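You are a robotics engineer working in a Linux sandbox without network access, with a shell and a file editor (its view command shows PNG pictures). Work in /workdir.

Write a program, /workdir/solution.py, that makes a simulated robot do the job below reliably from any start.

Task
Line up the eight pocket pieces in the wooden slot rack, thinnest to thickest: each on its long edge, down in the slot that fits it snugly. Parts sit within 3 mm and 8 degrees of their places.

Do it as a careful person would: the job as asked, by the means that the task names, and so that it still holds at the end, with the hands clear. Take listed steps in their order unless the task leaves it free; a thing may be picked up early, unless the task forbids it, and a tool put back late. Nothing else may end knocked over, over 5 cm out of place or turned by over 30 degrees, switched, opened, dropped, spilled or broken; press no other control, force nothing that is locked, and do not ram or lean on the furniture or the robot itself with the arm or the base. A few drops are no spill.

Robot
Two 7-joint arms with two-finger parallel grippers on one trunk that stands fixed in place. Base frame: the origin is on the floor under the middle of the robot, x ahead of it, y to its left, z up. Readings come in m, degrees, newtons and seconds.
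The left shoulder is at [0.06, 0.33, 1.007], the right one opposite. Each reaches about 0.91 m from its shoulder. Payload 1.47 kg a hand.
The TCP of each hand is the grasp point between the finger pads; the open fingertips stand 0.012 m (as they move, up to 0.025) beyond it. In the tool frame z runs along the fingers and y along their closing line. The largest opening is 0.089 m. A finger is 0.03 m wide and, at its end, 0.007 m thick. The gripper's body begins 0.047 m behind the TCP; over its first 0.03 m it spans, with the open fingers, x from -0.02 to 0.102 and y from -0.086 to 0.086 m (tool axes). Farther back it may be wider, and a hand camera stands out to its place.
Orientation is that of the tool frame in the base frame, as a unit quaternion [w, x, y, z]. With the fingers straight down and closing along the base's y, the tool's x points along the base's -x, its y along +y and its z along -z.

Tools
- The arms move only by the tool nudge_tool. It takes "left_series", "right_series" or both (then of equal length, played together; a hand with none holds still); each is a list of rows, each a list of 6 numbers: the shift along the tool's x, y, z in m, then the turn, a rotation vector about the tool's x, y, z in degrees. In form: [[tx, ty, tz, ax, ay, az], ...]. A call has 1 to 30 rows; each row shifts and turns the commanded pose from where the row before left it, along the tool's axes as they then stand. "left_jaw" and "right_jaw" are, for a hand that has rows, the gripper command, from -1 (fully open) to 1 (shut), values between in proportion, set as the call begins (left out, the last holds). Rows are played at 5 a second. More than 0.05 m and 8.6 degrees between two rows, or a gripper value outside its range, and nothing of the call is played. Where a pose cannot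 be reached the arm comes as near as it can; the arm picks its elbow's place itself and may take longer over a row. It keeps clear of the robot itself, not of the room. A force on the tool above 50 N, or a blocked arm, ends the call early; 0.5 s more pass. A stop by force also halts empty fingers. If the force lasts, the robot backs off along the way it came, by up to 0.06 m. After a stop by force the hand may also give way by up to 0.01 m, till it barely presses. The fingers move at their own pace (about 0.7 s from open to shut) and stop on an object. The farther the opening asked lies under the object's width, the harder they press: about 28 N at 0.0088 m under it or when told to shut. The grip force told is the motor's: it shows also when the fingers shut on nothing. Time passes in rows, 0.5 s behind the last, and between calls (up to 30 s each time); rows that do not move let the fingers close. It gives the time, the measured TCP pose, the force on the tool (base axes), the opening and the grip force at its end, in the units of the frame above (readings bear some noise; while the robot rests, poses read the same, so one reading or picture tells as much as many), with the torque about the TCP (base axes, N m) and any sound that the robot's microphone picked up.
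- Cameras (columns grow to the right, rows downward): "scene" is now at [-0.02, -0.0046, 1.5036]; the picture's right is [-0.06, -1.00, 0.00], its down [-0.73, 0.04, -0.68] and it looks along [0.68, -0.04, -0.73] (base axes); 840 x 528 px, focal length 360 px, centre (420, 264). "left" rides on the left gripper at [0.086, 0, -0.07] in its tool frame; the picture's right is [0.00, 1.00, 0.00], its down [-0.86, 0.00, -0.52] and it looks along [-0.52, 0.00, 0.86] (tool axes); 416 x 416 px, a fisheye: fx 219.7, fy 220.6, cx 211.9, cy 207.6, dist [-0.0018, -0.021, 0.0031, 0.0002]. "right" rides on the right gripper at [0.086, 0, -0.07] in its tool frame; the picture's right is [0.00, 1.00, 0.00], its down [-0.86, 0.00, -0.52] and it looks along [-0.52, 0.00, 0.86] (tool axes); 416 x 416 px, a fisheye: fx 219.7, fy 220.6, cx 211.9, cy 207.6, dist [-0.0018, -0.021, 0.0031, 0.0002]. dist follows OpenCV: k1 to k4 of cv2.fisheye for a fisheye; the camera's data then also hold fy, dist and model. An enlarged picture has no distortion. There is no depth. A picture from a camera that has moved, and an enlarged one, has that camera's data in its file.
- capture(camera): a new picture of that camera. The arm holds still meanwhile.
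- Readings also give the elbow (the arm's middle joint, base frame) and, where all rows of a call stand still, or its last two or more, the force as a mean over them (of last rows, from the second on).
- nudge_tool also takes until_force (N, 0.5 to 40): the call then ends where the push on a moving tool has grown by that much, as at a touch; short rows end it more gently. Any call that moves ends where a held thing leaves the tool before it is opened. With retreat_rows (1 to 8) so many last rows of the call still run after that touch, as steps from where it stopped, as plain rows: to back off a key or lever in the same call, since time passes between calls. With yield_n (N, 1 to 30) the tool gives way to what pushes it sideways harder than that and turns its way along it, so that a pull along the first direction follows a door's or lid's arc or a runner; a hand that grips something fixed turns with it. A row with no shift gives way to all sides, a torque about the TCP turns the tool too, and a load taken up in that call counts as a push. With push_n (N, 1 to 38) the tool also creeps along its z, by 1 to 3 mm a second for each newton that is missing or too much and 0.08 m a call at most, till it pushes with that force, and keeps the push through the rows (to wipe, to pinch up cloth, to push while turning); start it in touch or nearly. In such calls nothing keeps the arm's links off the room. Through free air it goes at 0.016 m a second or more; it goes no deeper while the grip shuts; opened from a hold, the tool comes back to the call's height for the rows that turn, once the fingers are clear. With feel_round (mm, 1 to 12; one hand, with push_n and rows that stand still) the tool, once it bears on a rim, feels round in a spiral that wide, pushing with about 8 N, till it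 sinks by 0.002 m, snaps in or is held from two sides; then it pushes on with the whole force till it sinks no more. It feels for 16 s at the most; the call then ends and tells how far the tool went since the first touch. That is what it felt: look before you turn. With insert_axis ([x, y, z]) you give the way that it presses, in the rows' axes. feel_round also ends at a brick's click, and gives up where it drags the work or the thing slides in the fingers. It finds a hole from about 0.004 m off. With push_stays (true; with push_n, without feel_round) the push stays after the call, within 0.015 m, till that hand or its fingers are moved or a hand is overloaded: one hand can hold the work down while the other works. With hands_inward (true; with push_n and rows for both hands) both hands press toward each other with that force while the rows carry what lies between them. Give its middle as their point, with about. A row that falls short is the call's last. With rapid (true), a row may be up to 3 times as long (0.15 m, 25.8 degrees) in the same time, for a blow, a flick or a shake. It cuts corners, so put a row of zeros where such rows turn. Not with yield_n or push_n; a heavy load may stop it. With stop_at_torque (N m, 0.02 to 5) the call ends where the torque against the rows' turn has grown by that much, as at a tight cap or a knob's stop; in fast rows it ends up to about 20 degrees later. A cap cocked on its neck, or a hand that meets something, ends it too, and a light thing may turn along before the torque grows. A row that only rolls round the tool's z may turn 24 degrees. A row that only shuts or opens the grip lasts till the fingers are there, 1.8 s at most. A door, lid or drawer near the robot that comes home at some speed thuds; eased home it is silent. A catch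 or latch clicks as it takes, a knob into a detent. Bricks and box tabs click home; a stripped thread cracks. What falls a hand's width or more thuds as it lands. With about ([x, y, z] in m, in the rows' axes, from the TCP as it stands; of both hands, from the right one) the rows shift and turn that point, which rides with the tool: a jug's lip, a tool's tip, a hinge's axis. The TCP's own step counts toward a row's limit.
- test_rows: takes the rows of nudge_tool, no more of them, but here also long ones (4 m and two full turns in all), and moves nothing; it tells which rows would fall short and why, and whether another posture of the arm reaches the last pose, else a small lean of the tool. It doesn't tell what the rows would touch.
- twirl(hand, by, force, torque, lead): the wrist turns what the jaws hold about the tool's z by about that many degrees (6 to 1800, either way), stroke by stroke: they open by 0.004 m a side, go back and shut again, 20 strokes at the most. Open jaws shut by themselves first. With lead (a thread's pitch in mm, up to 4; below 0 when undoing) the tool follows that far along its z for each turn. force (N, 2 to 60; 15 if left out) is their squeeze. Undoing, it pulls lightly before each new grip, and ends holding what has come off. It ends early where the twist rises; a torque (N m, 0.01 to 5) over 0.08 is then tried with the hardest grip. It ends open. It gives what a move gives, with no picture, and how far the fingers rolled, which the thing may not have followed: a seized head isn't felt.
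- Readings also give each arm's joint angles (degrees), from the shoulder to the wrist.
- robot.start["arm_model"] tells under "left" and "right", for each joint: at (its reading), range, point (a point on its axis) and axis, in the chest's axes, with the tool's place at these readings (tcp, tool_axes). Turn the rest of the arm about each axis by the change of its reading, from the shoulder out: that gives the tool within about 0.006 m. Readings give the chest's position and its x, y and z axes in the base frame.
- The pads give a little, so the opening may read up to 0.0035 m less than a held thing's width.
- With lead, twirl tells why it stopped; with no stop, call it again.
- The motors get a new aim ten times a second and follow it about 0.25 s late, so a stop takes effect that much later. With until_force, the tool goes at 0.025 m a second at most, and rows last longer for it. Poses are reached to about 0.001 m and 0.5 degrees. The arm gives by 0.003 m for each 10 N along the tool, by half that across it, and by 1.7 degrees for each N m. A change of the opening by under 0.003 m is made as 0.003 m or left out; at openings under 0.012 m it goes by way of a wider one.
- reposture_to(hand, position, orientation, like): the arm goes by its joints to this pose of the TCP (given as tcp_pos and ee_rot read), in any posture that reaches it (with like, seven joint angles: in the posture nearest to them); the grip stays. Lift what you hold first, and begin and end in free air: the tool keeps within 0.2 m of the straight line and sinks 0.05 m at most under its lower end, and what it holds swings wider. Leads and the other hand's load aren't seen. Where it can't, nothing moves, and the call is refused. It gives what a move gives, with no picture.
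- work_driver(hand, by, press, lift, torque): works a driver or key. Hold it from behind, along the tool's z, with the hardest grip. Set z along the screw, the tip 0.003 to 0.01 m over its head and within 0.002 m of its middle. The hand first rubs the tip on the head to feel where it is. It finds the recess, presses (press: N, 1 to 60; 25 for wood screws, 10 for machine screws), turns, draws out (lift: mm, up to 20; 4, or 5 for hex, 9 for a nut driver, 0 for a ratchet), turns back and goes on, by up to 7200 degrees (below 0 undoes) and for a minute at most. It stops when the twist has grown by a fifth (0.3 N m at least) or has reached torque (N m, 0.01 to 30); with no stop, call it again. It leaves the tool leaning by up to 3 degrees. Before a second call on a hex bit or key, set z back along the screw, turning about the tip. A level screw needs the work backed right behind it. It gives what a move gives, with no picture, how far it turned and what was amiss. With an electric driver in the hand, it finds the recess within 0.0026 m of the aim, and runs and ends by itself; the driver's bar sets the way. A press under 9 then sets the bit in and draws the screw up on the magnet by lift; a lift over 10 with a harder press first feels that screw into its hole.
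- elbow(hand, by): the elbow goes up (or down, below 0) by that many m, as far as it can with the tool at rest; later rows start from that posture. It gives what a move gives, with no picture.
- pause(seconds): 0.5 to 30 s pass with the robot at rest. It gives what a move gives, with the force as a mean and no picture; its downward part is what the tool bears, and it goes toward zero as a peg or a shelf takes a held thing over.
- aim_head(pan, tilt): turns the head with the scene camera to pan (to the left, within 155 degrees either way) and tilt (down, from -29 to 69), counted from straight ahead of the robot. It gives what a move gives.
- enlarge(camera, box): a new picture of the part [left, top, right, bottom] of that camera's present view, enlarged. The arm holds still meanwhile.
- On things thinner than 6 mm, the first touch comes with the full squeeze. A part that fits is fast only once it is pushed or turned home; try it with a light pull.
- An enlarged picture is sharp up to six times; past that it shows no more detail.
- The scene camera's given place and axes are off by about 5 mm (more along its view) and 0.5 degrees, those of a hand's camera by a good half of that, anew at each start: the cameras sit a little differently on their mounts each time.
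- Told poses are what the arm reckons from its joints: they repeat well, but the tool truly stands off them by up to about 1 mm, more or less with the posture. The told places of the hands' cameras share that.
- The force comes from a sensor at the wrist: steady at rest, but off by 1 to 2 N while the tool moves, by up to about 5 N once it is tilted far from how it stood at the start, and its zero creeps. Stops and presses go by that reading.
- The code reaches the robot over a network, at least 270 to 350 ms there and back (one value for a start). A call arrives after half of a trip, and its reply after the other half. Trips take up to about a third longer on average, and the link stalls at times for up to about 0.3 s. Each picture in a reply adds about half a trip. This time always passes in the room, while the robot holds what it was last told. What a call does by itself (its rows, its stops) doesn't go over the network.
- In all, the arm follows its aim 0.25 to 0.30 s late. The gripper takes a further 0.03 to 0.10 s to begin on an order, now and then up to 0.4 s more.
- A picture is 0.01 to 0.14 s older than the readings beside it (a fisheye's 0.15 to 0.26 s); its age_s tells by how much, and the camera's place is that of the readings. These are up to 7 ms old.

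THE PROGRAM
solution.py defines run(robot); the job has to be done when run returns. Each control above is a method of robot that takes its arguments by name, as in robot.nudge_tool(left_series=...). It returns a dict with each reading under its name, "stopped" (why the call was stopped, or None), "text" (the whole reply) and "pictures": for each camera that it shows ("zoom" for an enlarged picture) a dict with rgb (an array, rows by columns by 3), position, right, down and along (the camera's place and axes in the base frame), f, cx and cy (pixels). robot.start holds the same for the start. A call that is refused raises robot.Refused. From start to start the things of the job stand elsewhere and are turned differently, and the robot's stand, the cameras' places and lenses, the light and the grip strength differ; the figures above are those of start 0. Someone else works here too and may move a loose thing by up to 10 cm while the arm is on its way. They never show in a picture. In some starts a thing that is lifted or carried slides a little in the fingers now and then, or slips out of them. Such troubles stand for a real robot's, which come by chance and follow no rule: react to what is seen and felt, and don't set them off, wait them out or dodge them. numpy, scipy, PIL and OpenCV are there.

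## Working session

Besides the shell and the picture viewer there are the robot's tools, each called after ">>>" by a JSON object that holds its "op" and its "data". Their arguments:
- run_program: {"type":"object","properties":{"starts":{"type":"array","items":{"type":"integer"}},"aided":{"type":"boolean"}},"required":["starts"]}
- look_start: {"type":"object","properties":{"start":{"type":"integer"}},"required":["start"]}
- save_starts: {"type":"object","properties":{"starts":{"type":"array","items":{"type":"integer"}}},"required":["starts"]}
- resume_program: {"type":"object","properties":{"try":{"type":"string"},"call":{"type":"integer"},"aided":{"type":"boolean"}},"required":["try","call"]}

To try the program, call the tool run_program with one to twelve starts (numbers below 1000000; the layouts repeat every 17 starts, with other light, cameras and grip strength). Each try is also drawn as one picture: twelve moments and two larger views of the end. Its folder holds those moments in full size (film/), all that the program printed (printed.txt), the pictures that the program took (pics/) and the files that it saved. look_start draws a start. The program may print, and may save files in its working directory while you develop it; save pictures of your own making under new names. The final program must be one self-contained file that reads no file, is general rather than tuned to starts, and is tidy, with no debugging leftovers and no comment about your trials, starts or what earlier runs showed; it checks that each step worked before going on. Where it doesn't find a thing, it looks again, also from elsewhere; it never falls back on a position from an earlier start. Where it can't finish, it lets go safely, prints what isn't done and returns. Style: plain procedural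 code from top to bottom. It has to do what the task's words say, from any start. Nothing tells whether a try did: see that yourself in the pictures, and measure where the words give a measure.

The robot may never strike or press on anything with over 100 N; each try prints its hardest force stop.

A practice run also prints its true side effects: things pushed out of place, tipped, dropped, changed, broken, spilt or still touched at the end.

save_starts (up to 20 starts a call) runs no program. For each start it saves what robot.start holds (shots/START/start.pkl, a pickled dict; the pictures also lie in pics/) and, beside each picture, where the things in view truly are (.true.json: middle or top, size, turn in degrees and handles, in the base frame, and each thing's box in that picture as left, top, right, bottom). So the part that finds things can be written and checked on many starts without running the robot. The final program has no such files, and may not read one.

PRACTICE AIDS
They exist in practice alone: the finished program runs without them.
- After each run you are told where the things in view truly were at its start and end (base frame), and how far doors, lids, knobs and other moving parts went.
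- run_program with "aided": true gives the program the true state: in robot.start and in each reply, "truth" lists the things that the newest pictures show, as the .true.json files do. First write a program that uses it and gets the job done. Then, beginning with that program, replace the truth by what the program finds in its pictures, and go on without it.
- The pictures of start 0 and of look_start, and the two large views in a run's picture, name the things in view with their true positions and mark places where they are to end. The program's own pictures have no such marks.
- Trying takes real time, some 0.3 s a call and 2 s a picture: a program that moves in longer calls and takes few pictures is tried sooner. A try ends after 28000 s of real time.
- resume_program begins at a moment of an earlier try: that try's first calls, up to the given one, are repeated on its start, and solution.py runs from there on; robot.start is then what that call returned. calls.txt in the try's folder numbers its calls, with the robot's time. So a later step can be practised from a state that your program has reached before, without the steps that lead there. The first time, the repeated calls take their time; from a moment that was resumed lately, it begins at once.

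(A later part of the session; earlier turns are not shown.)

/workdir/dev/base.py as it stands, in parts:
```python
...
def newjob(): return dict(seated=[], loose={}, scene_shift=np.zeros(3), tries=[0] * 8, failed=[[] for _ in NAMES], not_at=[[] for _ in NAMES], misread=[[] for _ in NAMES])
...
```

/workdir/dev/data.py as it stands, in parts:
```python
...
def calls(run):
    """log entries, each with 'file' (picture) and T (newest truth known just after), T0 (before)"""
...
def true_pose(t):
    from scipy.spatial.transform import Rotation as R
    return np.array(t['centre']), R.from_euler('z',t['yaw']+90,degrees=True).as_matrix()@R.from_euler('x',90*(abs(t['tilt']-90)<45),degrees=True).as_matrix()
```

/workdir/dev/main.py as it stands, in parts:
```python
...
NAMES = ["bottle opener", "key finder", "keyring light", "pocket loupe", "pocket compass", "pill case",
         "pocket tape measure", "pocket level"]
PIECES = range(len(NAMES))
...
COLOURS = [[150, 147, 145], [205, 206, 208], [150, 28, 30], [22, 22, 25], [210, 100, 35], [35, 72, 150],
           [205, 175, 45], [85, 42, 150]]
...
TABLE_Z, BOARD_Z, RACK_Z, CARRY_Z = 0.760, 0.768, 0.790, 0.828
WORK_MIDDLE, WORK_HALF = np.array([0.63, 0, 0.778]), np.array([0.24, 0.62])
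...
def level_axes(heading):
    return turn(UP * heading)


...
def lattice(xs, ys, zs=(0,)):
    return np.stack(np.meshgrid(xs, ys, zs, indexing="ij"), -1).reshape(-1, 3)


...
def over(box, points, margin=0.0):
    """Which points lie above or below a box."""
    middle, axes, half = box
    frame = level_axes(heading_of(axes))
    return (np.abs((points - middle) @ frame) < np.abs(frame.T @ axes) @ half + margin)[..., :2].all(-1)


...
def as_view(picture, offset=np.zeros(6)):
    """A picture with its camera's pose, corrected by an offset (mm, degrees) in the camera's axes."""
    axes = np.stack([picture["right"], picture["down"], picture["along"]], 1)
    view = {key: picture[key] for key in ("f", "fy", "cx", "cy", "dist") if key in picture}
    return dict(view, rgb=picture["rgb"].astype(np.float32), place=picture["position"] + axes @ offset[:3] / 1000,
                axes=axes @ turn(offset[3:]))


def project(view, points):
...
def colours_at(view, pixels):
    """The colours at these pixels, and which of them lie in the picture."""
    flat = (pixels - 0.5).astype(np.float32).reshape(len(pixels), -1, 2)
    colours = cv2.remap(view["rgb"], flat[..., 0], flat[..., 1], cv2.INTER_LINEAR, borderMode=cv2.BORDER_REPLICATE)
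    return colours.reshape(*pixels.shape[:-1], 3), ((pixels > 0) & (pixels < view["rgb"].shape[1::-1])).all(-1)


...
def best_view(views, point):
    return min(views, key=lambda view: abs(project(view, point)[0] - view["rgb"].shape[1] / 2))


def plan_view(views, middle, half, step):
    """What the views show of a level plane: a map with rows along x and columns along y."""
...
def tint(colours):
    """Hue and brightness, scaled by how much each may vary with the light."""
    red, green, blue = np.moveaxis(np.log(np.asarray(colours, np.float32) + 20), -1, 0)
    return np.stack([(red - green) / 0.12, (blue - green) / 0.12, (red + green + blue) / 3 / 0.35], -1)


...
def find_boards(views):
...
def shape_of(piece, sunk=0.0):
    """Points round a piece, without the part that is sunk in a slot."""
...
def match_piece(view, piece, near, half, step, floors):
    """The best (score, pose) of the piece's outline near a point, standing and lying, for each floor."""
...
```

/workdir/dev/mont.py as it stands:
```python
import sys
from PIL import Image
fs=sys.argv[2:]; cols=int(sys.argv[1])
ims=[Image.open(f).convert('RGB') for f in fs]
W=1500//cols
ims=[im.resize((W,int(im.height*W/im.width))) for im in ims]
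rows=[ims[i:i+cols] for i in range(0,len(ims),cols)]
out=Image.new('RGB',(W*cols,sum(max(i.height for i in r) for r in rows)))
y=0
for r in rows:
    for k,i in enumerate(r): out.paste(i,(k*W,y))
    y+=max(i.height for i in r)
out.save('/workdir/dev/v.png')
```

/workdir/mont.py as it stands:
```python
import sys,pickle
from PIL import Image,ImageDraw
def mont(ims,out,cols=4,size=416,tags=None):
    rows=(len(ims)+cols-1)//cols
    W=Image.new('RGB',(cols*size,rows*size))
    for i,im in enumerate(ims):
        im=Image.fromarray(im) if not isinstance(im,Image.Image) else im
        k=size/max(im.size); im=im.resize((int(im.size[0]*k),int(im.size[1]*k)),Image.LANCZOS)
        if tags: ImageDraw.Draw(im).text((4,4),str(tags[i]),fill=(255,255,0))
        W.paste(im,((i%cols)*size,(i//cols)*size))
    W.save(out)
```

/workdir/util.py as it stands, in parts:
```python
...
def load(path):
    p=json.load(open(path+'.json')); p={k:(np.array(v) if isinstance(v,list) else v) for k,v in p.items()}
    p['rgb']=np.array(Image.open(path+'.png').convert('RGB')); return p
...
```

View /workdir/dev/v.png

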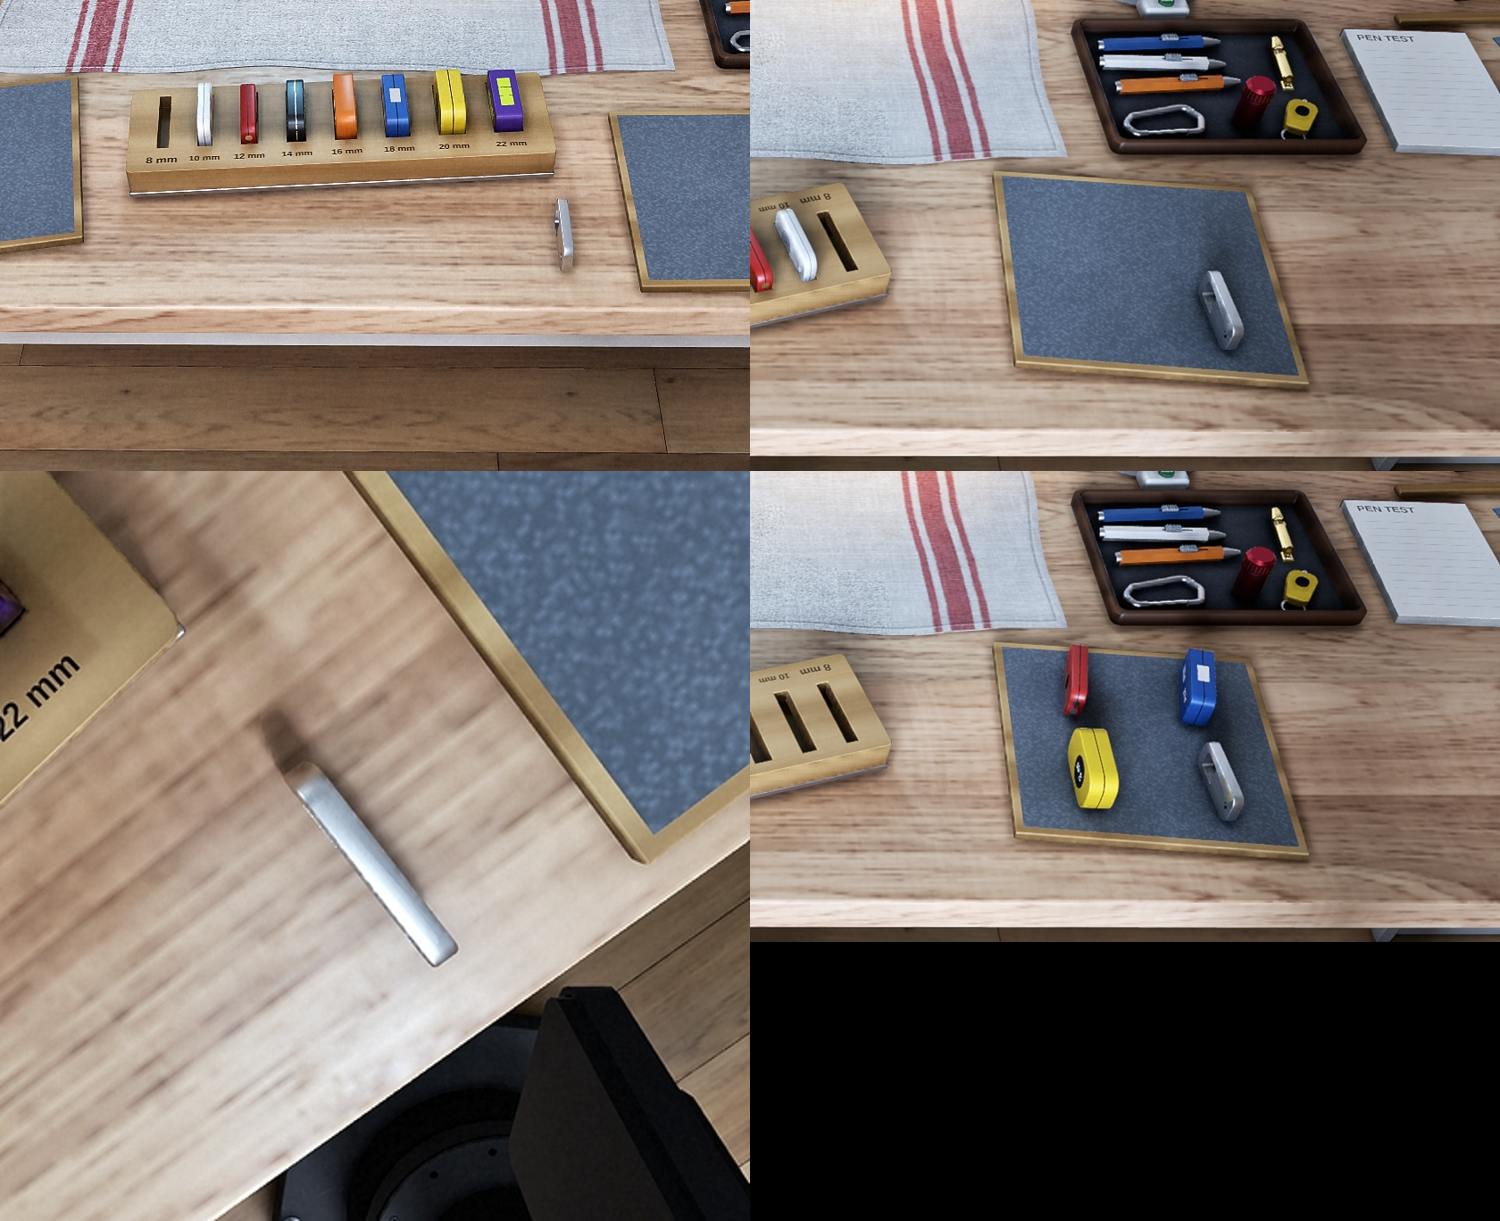

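```bash
cd /workdir; cat dev/base.py dev/data.py dev/t13.py; ls shots runs | tr '\n' ' '; nproc
```

```text
import sys,time; sys.path[:0]=['/workdir/dev']
from data import *
import numpy as np
np.set_printoptions(precision=2,suppress=True,linewidth=200)
def note(*a): print(*a)
exec(open('/workdir/dev/main.py').read())
from PIL import Image
from mont import mont
def newjob(): return dict(seated=[], loose={}, scene_shift=np.zeros(3), tries=[0] * 8, failed=[[] for _ in NAMES], not_at=[[] for _ in NAMES], misread=[[] for _ in NAMES])
import re
def offs(run):
    out={}
    for line in open(run+'/notes.txt'):
        m=re.search(r'calib (\w+) (?:\(array\()?\[(.*?)\]',line)
        if m: out[m.group(1)]=np.array([float(v) for v in m.group(2).replace(',',' ').split()])
    return out
def truejob(run):
    L=calls(run); job=newjob()
    t=[l for l in L if 'slot rack' in l['T']][-1]['T']['slot rack']; R=level_axes(t['yaw'])
    job['rack']=np.array(t['centre'])+[0,0,.015]+R[:,1]*.0075,R
    B={}
    for l in L:
        for t in l['out'].get('truth',[]):
            if 'board' in t['name']: B[t['centre'][1]>0]=(np.array(t['centre']),level_axes(t['yaw']+90),BOARD_HALF)
    job['boards']=list(B.values()); return job
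import sys,pickle,glob,json,numpy as np
sys.path[:0]=['/workdir','/workdir/dev']
from util import load
NAMES = ["bottle opener", "key finder", "keyring light", "pocket loupe", "pocket compass","pill case", "pocket tape measure", "pocket level"]
def calls(run):
    """log entries, each with 'file' (picture) and T (newest truth known just after), T0 (before)"""
    L=pickle.load(open(run+'/log.pkl','rb'))
    files=[f[:-4] for f in sorted(glob.glob(run+'/pics/*.png')) if not f.split('/')[-1].startswith('000')]
    k=0;T={}
    for n,l in enumerate(L):
        l['n']=n+1
        if l['call'] in('capture','enlarge') and k<len(files): l['file']=files[k]; k+=1
        for t in l['out'].get('truth',[]): T={**T,t['name']:t}
        l['T']=T
    return L
def offsets(run):
    import re
    from scipy.spatial.transform import Rotation
    out={}
    for line in open(run+'/notes.txt'):
        m=re.search(r'calib (\w+) \(array\(\[(.*?)\]',line)
        if m:
            x=np.array([float(v) for v in m.group(2).split(',')]); out[m.group(1)]=(x[:3]/1000,Rotation.from_rotvec(np.radians(x[3:])).as_matrix())
    return out
def kinds(run):
    """labelled hand pictures of the old aided runs"""
    L=calls(run); out=[]
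    for k,l in enumerate(L):
        if l['call']=='enlarge' and l['args']['camera']!='scene':
            h=l['args']['camera']; p=L[k-1]; o=p['out']
            if p['call']!='nudge_tool': continue
            g=o[h+'_finger_gap']; T=L[min(k+1,len(L)-1)]['T']; tcp=np.array(o[h+'_tcp_pos'])
            near=min(range(8),key=lambda i:np.linalg.norm(np.array(T[NAMES[i]]['centre'])[:2]-tcp[:2]) if NAMES[i] in T else 9)
            if abs(g-0.06)<0.002: kind='pre'
            elif o[h+'_grip_force']>8: kind='held' if len(p['args'][h+'_series'])==1 else 'hover'
            else: kind='post'
            out.append(dict(run=run,kind=kind,hand=h,i=near,file=l['file'],T=T,n=k+1,gap=g))
    return out
def dropped():
    out=[]
    for r in sorted(glob.glob('/workdir/runs/009_*')):
        L=calls(r); P=[l for l in L if l['call']=='enlarge' and l['args']['camera']!='scene'][2:]
        for l,i in zip(P,[1,3,4,7,0,2,5,6]):
            out.append(dict(run=r,kind='drop',hand=l['args']['camera'],i=i,file=l['file'],T=L[l['n']]['T'],n=l['n']))
    return out
def true_pose(t):
    from scipy.spatial.transform import Rotation as R
    return np.array(t['centre']), R.from_euler('z',t['yaw']+90,degrees=True).as_matrix()@R.from_euler('x',90*(abs(t['tilt']-90)<45),degrees=True).as_matrix()
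exec(open('/workdir/dev/base.py').read())
def offs(run):
    out={}
    for line in open(run+'/notes.txt'):
        m=re.search(r'calib (\w+) \[(.*?)\]',line)
        if m: out[m.group(1)]=np.array([float(v) for v in m.group(2).split()])
    return out
def cases(runs):
    for run in runs:
        L=calls(run); job=truejob(run); O=offs(run); prev=None
        for line in open(run+'/notes.txt'):
            m=re.match(r'\[(\d+)\] +measure (\d) (\d) .*?\[(.*)\]',line)
            if not m: continue
            n,i,k=int(m[1]),int(m[2]),int(m[3]); l=L[n-1]; T=L[min(n,len(L)-1)]['T']
            pair=[prev,l] if k==2 else [l]; prev=l
            t=T[NAMES[i]]; c=np.array(t['centre']); got=np.array([float(v) for v in m[4].split()])/1000
            if k==2 and np.linalg.norm(c-got)<0.03 and np.linalg.norm(c-pair[0]['T'][NAMES[i]]['centre'])<0.002:
                r=T['slot rack']; R=level_axes(r['yaw']); j=dict(job,rack=(np.array(r['centre'])+[0,0,.015]+R[:,1]*.0075,R))
                yield dict(run=run[-12:],n=n,i=i,t=t,job=j,files=[p['file'] for p in pair],off=O[l['args']['camera']])
def one(e):
    global note
    note=lambda *a:None
    i,t=e['i'],e['t']; c=np.array(t['centre']); vs=[as_view(load(f),e['off']) for f in e['files']]
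    SC.clear(); pose=measure_piece(e['job'],vs,i,c+[.002,-.002,0])
    fl=abs(t['tilt']-90)<45
    right=max([s for s,p in SC if lies_flat(p)==fl and abs(p[0][2]-c[2])<0.0035],default=-9); wrong=max([s for s,p in SC if not(lies_flat(p)==fl and abs(p[0][2]-c[2])<0.0035)],default=-9)
    return e['run'],e['n'],i,t['tilt'],round(right-wrong,2),None if pose is None else ((pose[0]-c)*1000).round(1),pose is not None and lies_flat(pose)!=fl
SC=[]
_try=try_pose
def try_pose(*a):
    r=_try(*a); SC.append((r[0],r[1]['pose'])); return r
if __name__=='__main__':
    from multiprocessing import Pool
    E=list(cases(sorted(r for r in glob.glob('/workdir/runs/0*') if r.split('/')[-1][:3] in sys.argv[1:] and r.split('/')[-1]!='015_start2')))
    cv2.setNumThreads(1)
    R=Pool(2).map(one,E)
    for r in R:
        if r[4]<0.03 or r[5] is None or np.abs(r[5]).max()>3: print(*r)
    print(len(R))
    for i in range(8):
        for fl in (0,1):
            m=[r[4] for r in R if r[2]==i and (abs(r[3]-90)<45)==fl and r[4]>-5]
            if m: print(i,'flat' if fl else 'up',len(m),np.percentile(m,[0,25,50]),end=' | ')
        print()
runs: 002_start1 003_start0 004_start12 005_start12 005_start29 006_start1 006_start12 007_start0 007_start13 007_start15 007_start2 007_start21 007_start23 007_start29 007_start3 007_start33 007_start5 007_start7 007_start8 008_start2 009_start34 009_start35 009_start36 009_start37 009_start38 009_start39 009_start42 009_start45 010_start34 011_start0 012_start0 012_start8 013_start21 013_start29 013_start5 014_start0 015_start1 015_start2 015_start3 015_start7 016_start2 016_start3 016_start7 017_start15 017_start21 017_start29 017_start4 017_start5 017_start8 018_start100 018_start101 018_start102 018_start103 018_start104 018_start105 018_start106 018_start107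 018_start108 018_start109 018_start110 018_start111  shots: 0 1 10 11 12 13 14 15 16 2 3 4 5 6 7 8 9 2
```

```bash
cd /workdir/dev; cat ../util.py 2>/dev/null | head -30; ls ../shots/0 ../shots/0/*; python - <<'E'
import json
print(str(json.load(open('/workdir/shots/0/pics/000_scene.true.json')) if __import__('os').path.exists('/workdir/shots/0/pics/000_scene.true.json') else '')[:600])
E
cp mont.py mont_cli.py; git -C /workdir status 2>/dev/null | head -1; ls; ls ..
```

```text
import numpy as np, json, cv2
from PIL import Image
def load(path):
    p=json.load(open(path+'.json')); p={k:(np.array(v) if isinstance(v,list) else v) for k,v in p.items()}
    p['rgb']=np.array(Image.open(path+'.png').convert('RGB')); return p
def project(p,X):
    X=np.asarray(X,float); d=X-p['position']
    x,y,z=d@p['right'],d@p['down'],d@p['along']
    if p.get('model')=='fisheye':
        r=np.hypot(x,y)+1e-12; t=np.arctan2(r,z); k=p['dist']
        td=t*(1+k[0]*t**2+k[1]*t**4+k[2]*t**6+k[3]*t**8)
        return np.stack([p['cx']+p['f']*td*x/r,p['cy']+p['fy']*td*y/r],-1)
    return np.stack([p['cx']+p['f']*x/z,p['cy']+p['f']*y/z],-1)
def rect(p,o,u,v,us,vs):
    U,V=np.meshgrid(us,vs)
    X=o+U[...,None]*u+V[...,None]*v
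    px=project(p,X).astype(np.float32)-0.5
    return cv2.remap(p['rgb'],px[...,0],px[...,1],cv2.INTER_CUBIC)
../shots/0/start.pkl

../shots/0:
pics
start.pkl

../shots/0/pics:
000_left.json
000_left.png
000_left.true.json
000_right.json
000_right.png
000_right.true.json
000_scene.json
000_scene.png
000_scene.true.json
{'time_s': 0.0, 'things': [{'name': 'slot rack', 'centre': [0.663, 0.053, 0.778], 'size': [0.335, 0.096, 0.03], 'yaw': -81.0, 'tilt': 1, 'foot_top_z': [0.76, 0.796], 'box': [323, 239, 450, 287]}, {'name': 'bottle opener', 'centre': [0.646, -0.308, 0.781], 'size': [0.008, 0.058, 0.026], 'yaw': -83.0, 'tilt': 0, 'foot_top_z': [0.768, 0.794], 'box': [513, 251, 523, 271]}, {'name': 'key finder', 'centre': [0.749, 0.365, 0.783], 'size': [0.01, 0.058, 0.03], 'yaw': -94.0, 'tilt': 0, 'foot_top_z': [0.768, 0.798], 'box': [273, 234, 284, 253]}, {'name': 'keyring light', 'centre': [0.738, -0.221, 0.781]
aided.py
b.sh
base.py
brief.py
data.py
exp1.py
exp2.py
exp3.py
inject.py
main.py
main_v3.py
main_v4.py
mk.sh
mont.py
mont_cli.py
moves.py
see.py
show.sh
t1.py
t10.py
t11.py
t12.py
t13.py
t14.py
t15.py
t2.py
t3.py
t4.py
t5.py
t6.py
t7.py
t8.py
t9.py
tail.py
trace.py
track.py
v.png
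__pycache__
ba.py
dev
fg.py
kin.py
mont.py
pics
runs
shots
solution.py
start0
tab.py
util.py
```

```bash
cd /workdir/dev; rm mont.py; cat > t20.py <<'E'
exec(open('/workdir/dev/base.py').read())
note=lambda *a:None
def truth0(run):
    s=int(run.split('start')[1])%17
    T=json.load(open(f'/workdir/shots/{s}/pics/000_scene.true.json'))['things']
    return {t['name']:t for t in T}
runs=[r for r in sorted(glob.glob('/workdir/runs/01[5678]*'))]
seen_=set(); rows=[]
for run in runs:
    s=run.split('start')[1]
    if s in seen_: continue
    seen_.add(s)
    L=calls(run); Z=[l for l in L if l['call']=='enlarge'][:3]
    views=[as_view(load(l['file'])) for l in Z]
    boards=find_boards(views)
    grid,col,seen=plan_view(views,np.r_[WORK_MIDDLE[:2],BOARD_Z],WORK_HALF,0.004)
    felts=[np.median(col[over(b,grid,-0.015)&seen],0) for b in boards]
    felt=np.mean(felts,0)
    T=truth0(run); job=newjob(); job['boards']=boards
    cs=[]
    for i in PIECES:
        pose=true_pose(T[NAMES[i]]); v=best_view(views,pose[0])
        sc,p=match_piece(v,i,pose[0],0.024,0.002,[BOARD_Z])[0]
        m=np.zeros(v['rgb'].shape[:2],np.uint8); cv2.fillConvexPoly(m,cv2.convexHull(project(v,p[0]+shape_of(i)@p[1].T).astype(np.int32)),1)
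        m=cv2.erode(m,np.ones((5,5)))>0
        cs.append(np.median(v['rgb'][m],0))
    rows.append((felt,np.array(cs)))
    print(s,[f.astype(int).tolist() for f in felts],'opener',cs[0].astype(int),'key',cs[1].astype(int))
F=np.array([r[0] for r in rows]); C=np.array([r[1] for r in rows])
print('felt mean',F.mean(0),tint(F).std(0))
for i in PIECES:
    g=F.mean(0)/F; gc=g/np.exp(np.log(g).mean(1,keepdims=True))
    print(i,COLOURS[i],'raw',C[:,i].mean(0).astype(int),tint(C[:,i]).std(0),'bal',tint(C[:,i]*g).std(0),'chroma',tint(C[:,i]*gc).std(0))
E
python t20.py
```

```text
1 [[70, 77, 89], [68, 73, 81]] opener [96 93 94] key [132 134 138]
2 [[69, 70, 82], [68, 71, 81]] opener [87 80 85] key [122 119 125]
3 [[66, 73, 87], [47, 54, 64]] opener [93 89 84] key [103 108 117]
7 [[78, 87, 97], [86, 95, 105]] opener [106 105 100] key [163 169 174]
15 [[75, 86, 100], [68, 78, 90]] opener [80 84 90] key [140 148 156]
21 [[75, 85, 99], [70, 80, 91]] opener [90 93 99] key [126 134 142]
29 [[77, 85, 99], [81, 89, 102]] opener [ 98  99 102] key [145 150 157]
4 [[72, 84, 99], [59, 70, 84]] opener [110 111 106] key [111 123 135]
5 [[88, 99, 112], [84, 94, 104]] opener [116 120 116] key [146 155 160]
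8 [[77, 85, 95], [71, 79, 86]] opener [106 106 103] key [124 130 135]
100 [[83, 96, 117], [78, 91, 110]] opener [ 92  99 110] key [168 178 192]
101 [[79, 81, 92], [72, 74, 83]] opener [95 90 95] key [125 124 131]
102 [[82, 89, 97], [80, 89, 94]] opener [91 92 92] key [143 147 147]
103 [[89, 92, 101], [84, 88, 94]] opener [129 120 113] key [154 153 156]
104 [[76, 85, 97], [75, 84, 95]] opener [123 122 114] key [142 148 155]
105 [[74, 81, 92], [64, 73, 81]] opener [107 107 102] key [134 141 148]
106 [[79, 90, 110], [72, 83, 101]] opener [117 119 122] key [136 145 160]
107 [[95, 98, 112], [83, 83, 92]] opener [90 86 92] key [119 123 134]
108 [[87, 91, 100], [74, 78, 83]] opener [102  96  88] key [146 147 148]
109 [[67, 79, 100], [65, 78, 95]] opener [82 88 99] key [136 149 163]
110 [[83, 94, 109], [83, 93, 105]] opener [105 105 110] key [149 157 164]
111 [[66, 70, 82], [73, 77, 88]] opener [113 105  98] key [146 147 155]
felt mean [75.79 83.42 95.41] [0.29 0.25 0.22]
0 [150, 147, 145] raw [101 100 100] [0.31 0.42 0.26] bal [0.17 0.36 0.27] chroma [0.17 0.36 0.26]
1 [205, 206, 208] raw [136 142 149] [0.22 0.19 0.28] bal [0.15 0.14 0.2 ] chroma [0.15 0.14 0.28]
2 [150, 28, 30] raw [151  47  48] [0.46 0.29 0.2 ] bal [0.29 0.11 0.14] chroma [0.29 0.11 0.2 ]
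3 [22, 22, 25] raw [28 31 37] [0.31 0.28 0.27] bal [0.14 0.13 0.21] chroma [0.14 0.13 0.27]
4 [210, 100, 35] raw [191 109  44] [0.54 0.46 0.28] bal [0.51 0.45 0.21] chroma [0.53 0.41 0.28]
5 [35, 72, 150] raw [ 37  74 148] [0.34 0.33 0.21] bal [0.28 0.21 0.18] chroma [0.28 0.22 0.21]
6 [205, 175, 45] raw [213 191  52] [0.22 0.39 0.22] bal [0.2  0.37 0.1 ] chroma [0.2  0.29 0.22]
7 [85, 42, 150] raw [83 57 98] [0.35 0.82 0.23] bal [0.2  0.7  0.18] chroma [0.18 0.71 0.23]
```

```bash
cd /workdir/dev; cat > t21.py <<'E'
exec(open('/workdir/dev/base.py').read())
note=lambda *a:None
def offs(run):
    out={}
    for line in open(run+'/notes.txt'):
        m=re.search(r'calib (\w+) \[(.*?)\]',line)
        if m: out[m.group(1)]=np.array([float(v) for v in m.group(2).split()])
    return out
runs=[r for r in sorted(glob.glob('/workdir/runs/018*'))]
rows=[]
for run in runs:
    L=calls(run); O=offs(run); Z=[l for l in L if l['call']=='enlarge'][:3]
    boards=find_boards([as_view(load(l['file'])) for l in Z])
    out=[]
    for line in open(run+'/notes.txt'):
        m=re.match(r'\[(\d+)\] +measure (\d) (\d) (\S+) (\S+) \S+ \[(.*)\] (\w+) (\S+)',line)
        if not m or float(m[4])<0.8 or float(m[5])<0.2 or m[7]!='up': continue
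        l=L[int(m[1])-1]; i=int(m[2]); cam=l['args']['camera']; v=as_view(load(l['file']),O[cam])
        p=np.array([float(x) for x in m[6].split()])/1000,level_axes(float(m[8]))
        pts=np.concatenate([mid+lattice(np.linspace(-.08,.08,33),np.linspace(-.08,.08,33),[.004])@ax.T for mid,ax,h in boards])
        col,ins=colours_at(v,project(v,pts))
        if ins.sum()<100: continue
        felt=np.median(col[ins],0)
        mk=np.zeros(v['rgb'].shape[:2],np.uint8); cv2.fillConvexPoly(mk,cv2.convexHull(project(v,p[0]+shape_of(i)@p[1].T).astype(np.int32)),1)
        mk=cv2.erode(mk,np.ones((5,5)))>0
        c=np.median(v['rgb'][mk],0); rows.append((i,felt,c)); out.append(f'{cam[0]}{felt.astype(int)}')
    print(run[-3:],*out[:12:2])
F=np.array([r[1] for r in rows]); print('felt',F.mean(0),tint(F).std(0))
for i in PIECES:
    C=np.array([r[2] for r in rows if r[0]==i]); g=np.array([76,83,95])/np.array([r[1] for r in rows if r[0]==i]); gc=g/np.exp(np.log(g).mean(1,keepdims=True))
    print(i,len(C),COLOURS[i],'raw',C.mean(0).astype(int),tint(C).std(0),'bal',(C*g).mean(0).astype(int),tint(C*g).std(0),'chroma',(C*gc).mean(0).astype(int),tint(C*gc).std(0))
    if i<2: print((C*gc).astype(int).tolist())
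E
python t21.py
```

```text
100 l[ 65  80 101] l[63 77 92] l[ 66  82 101] l[ 77  94 117] r[ 72  84 103] r[47 50 62]
101 l[70 73 83] l[73 77 90] l[82 85 93] l[78 82 95] r[73 73 78] r[70 73 85]
102 l[72 82 94] l[73 83 91] l[ 86  98 110] l[ 86  99 112] r[74 82 89] r[74 80 88]
103 l[68 74 86] l[78 84 94] l[ 79  86 101] r[66 68 76] r[69 73 85] r[76 77 89]
104 l[ 89  96 110] l[ 99 106 118] l[ 92  99 115] r[66 75 87] r[63 74 90] r[ 77  87 104]
105 r[66 76 88] r[68 77 89] r[72 83 98] r[64 74 83] l[64 70 76] l[ 81  91 105]
106 l[ 70  83 108] r[ 74  84 102] r[56 61 75] r[67 77 96] r[ 81  90 103] l[ 67  77 100]
107 l[ 76  80 100] l[101 106 120] l[ 94 103 121] r[70 69 78] r[61 69 84] r[77 79 84]
108 l[ 78  86 102] l[74 81 89] l[70 79 91] l[ 79  88 102] r[51 57 65] r[39 43 51]
109 l[ 68  85 109] r[62 75 89] r[54 69 92] r[ 74  87 109] r[ 66  81 101] l[60 75 96]
110 l[61 71 85] r[60 72 86] r[62 72 86] r[67 81 98] r[68 81 90] l[69 77 93]
111 l[65 70 86] l[69 73 83] l[71 78 95] l[ 85  91 107] r[68 74 88] r[ 84  87 101]
felt [72.71 81.09 95.09] [0.37 0.32 0.32]
0 27 [150, 147, 145] raw [157 158 164] [0.34 0.22 0.33] bal [169 164 167] [0.24 0.23 0.41] chroma [162 158 160] [0.24 0.24 0.33]
[[153, 148, 150], [179, 173, 172], [128, 124, 126], [132, 131, 133], [146, 142, 147], [178, 171, 172], [140, 137, 139], [155, 152, 154], [158, 153, 155], [174, 169, 171], [157, 151, 154], [171, 165, 165], [176, 172, 175], [174, 165, 166], [174, 170, 172], [197, 189, 188], [117, 120, 129], [135, 146, 161], [143, 157, 174], [155, 152, 156], [148, 143, 144], [223, 210, 203], [221, 210, 201], [151, 146, 148], [162, 156, 155], [153, 148, 149], [166, 160, 161]]
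1 27 [205, 206, 208] raw [201 206 214] [0.21 0.17 0.41] bal [193 192 194] [0.21 0.17 0.38] chroma [207 206 207] [0.21 0.17 0.41]
[[217, 207, 203], [220, 210, 204], [190, 196, 198], [191, 197, 198], [218, 217, 225], [239, 237, 244], [235, 233, 240], [223, 221, 228], [180, 181, 183], [216, 219, 224], [227, 226, 228], [226, 226, 229], [179, 177, 180], [196, 193, 197], [210, 206, 201], [228, 225, 220], [194, 198, 199], [225, 232, 234], [189, 189, 196], [212, 214, 220], [104, 97, 97], [224, 212, 203], [204, 191, 184], [194, 190, 192], [227, 227, 228], [217, 221, 226], [210, 216, 220]]
2 24 [150, 28, 30] raw [156  44  44] [0.86 0.28 0.43] bal [177  49  47] [1.   0.26 0.19] chroma [156  44  43] [0.75 0.23 0.43]
3 6 [22, 22, 25] raw [39 41 48] [0.34 0.2  0.34] bal [41 42 48] [0.07 0.06 0.24] chroma [39 41 46] [0.07 0.07 0.34]
4 24 [210, 100, 35] raw [200 106  45] [0.4  0.43 0.24] bal [203 105  44] [0.42 0.29 0.15] chroma [202 105  45] [0.37 0.3  0.24]
5 24 [35, 72, 150] raw [ 43  77 152] [0.61 0.4  0.34] bal [ 48  83 155] [0.47 0.34 0.27] chroma [ 45  78 145] [0.45 0.32 0.34]
6 26 [205, 175, 45] raw [204 182  61] [0.26 0.64 0.16] bal [221 194  67] [0.23 0.62 0.18] chroma [205 179  62] [0.22 0.58 0.17]
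7 26 [85, 42, 150] raw [ 92  71 147] [0.38 0.79 0.31] bal [ 94  71 139] [0.33 0.6  0.31] chroma [ 95  71 140] [0.32 0.58 0.31]
```

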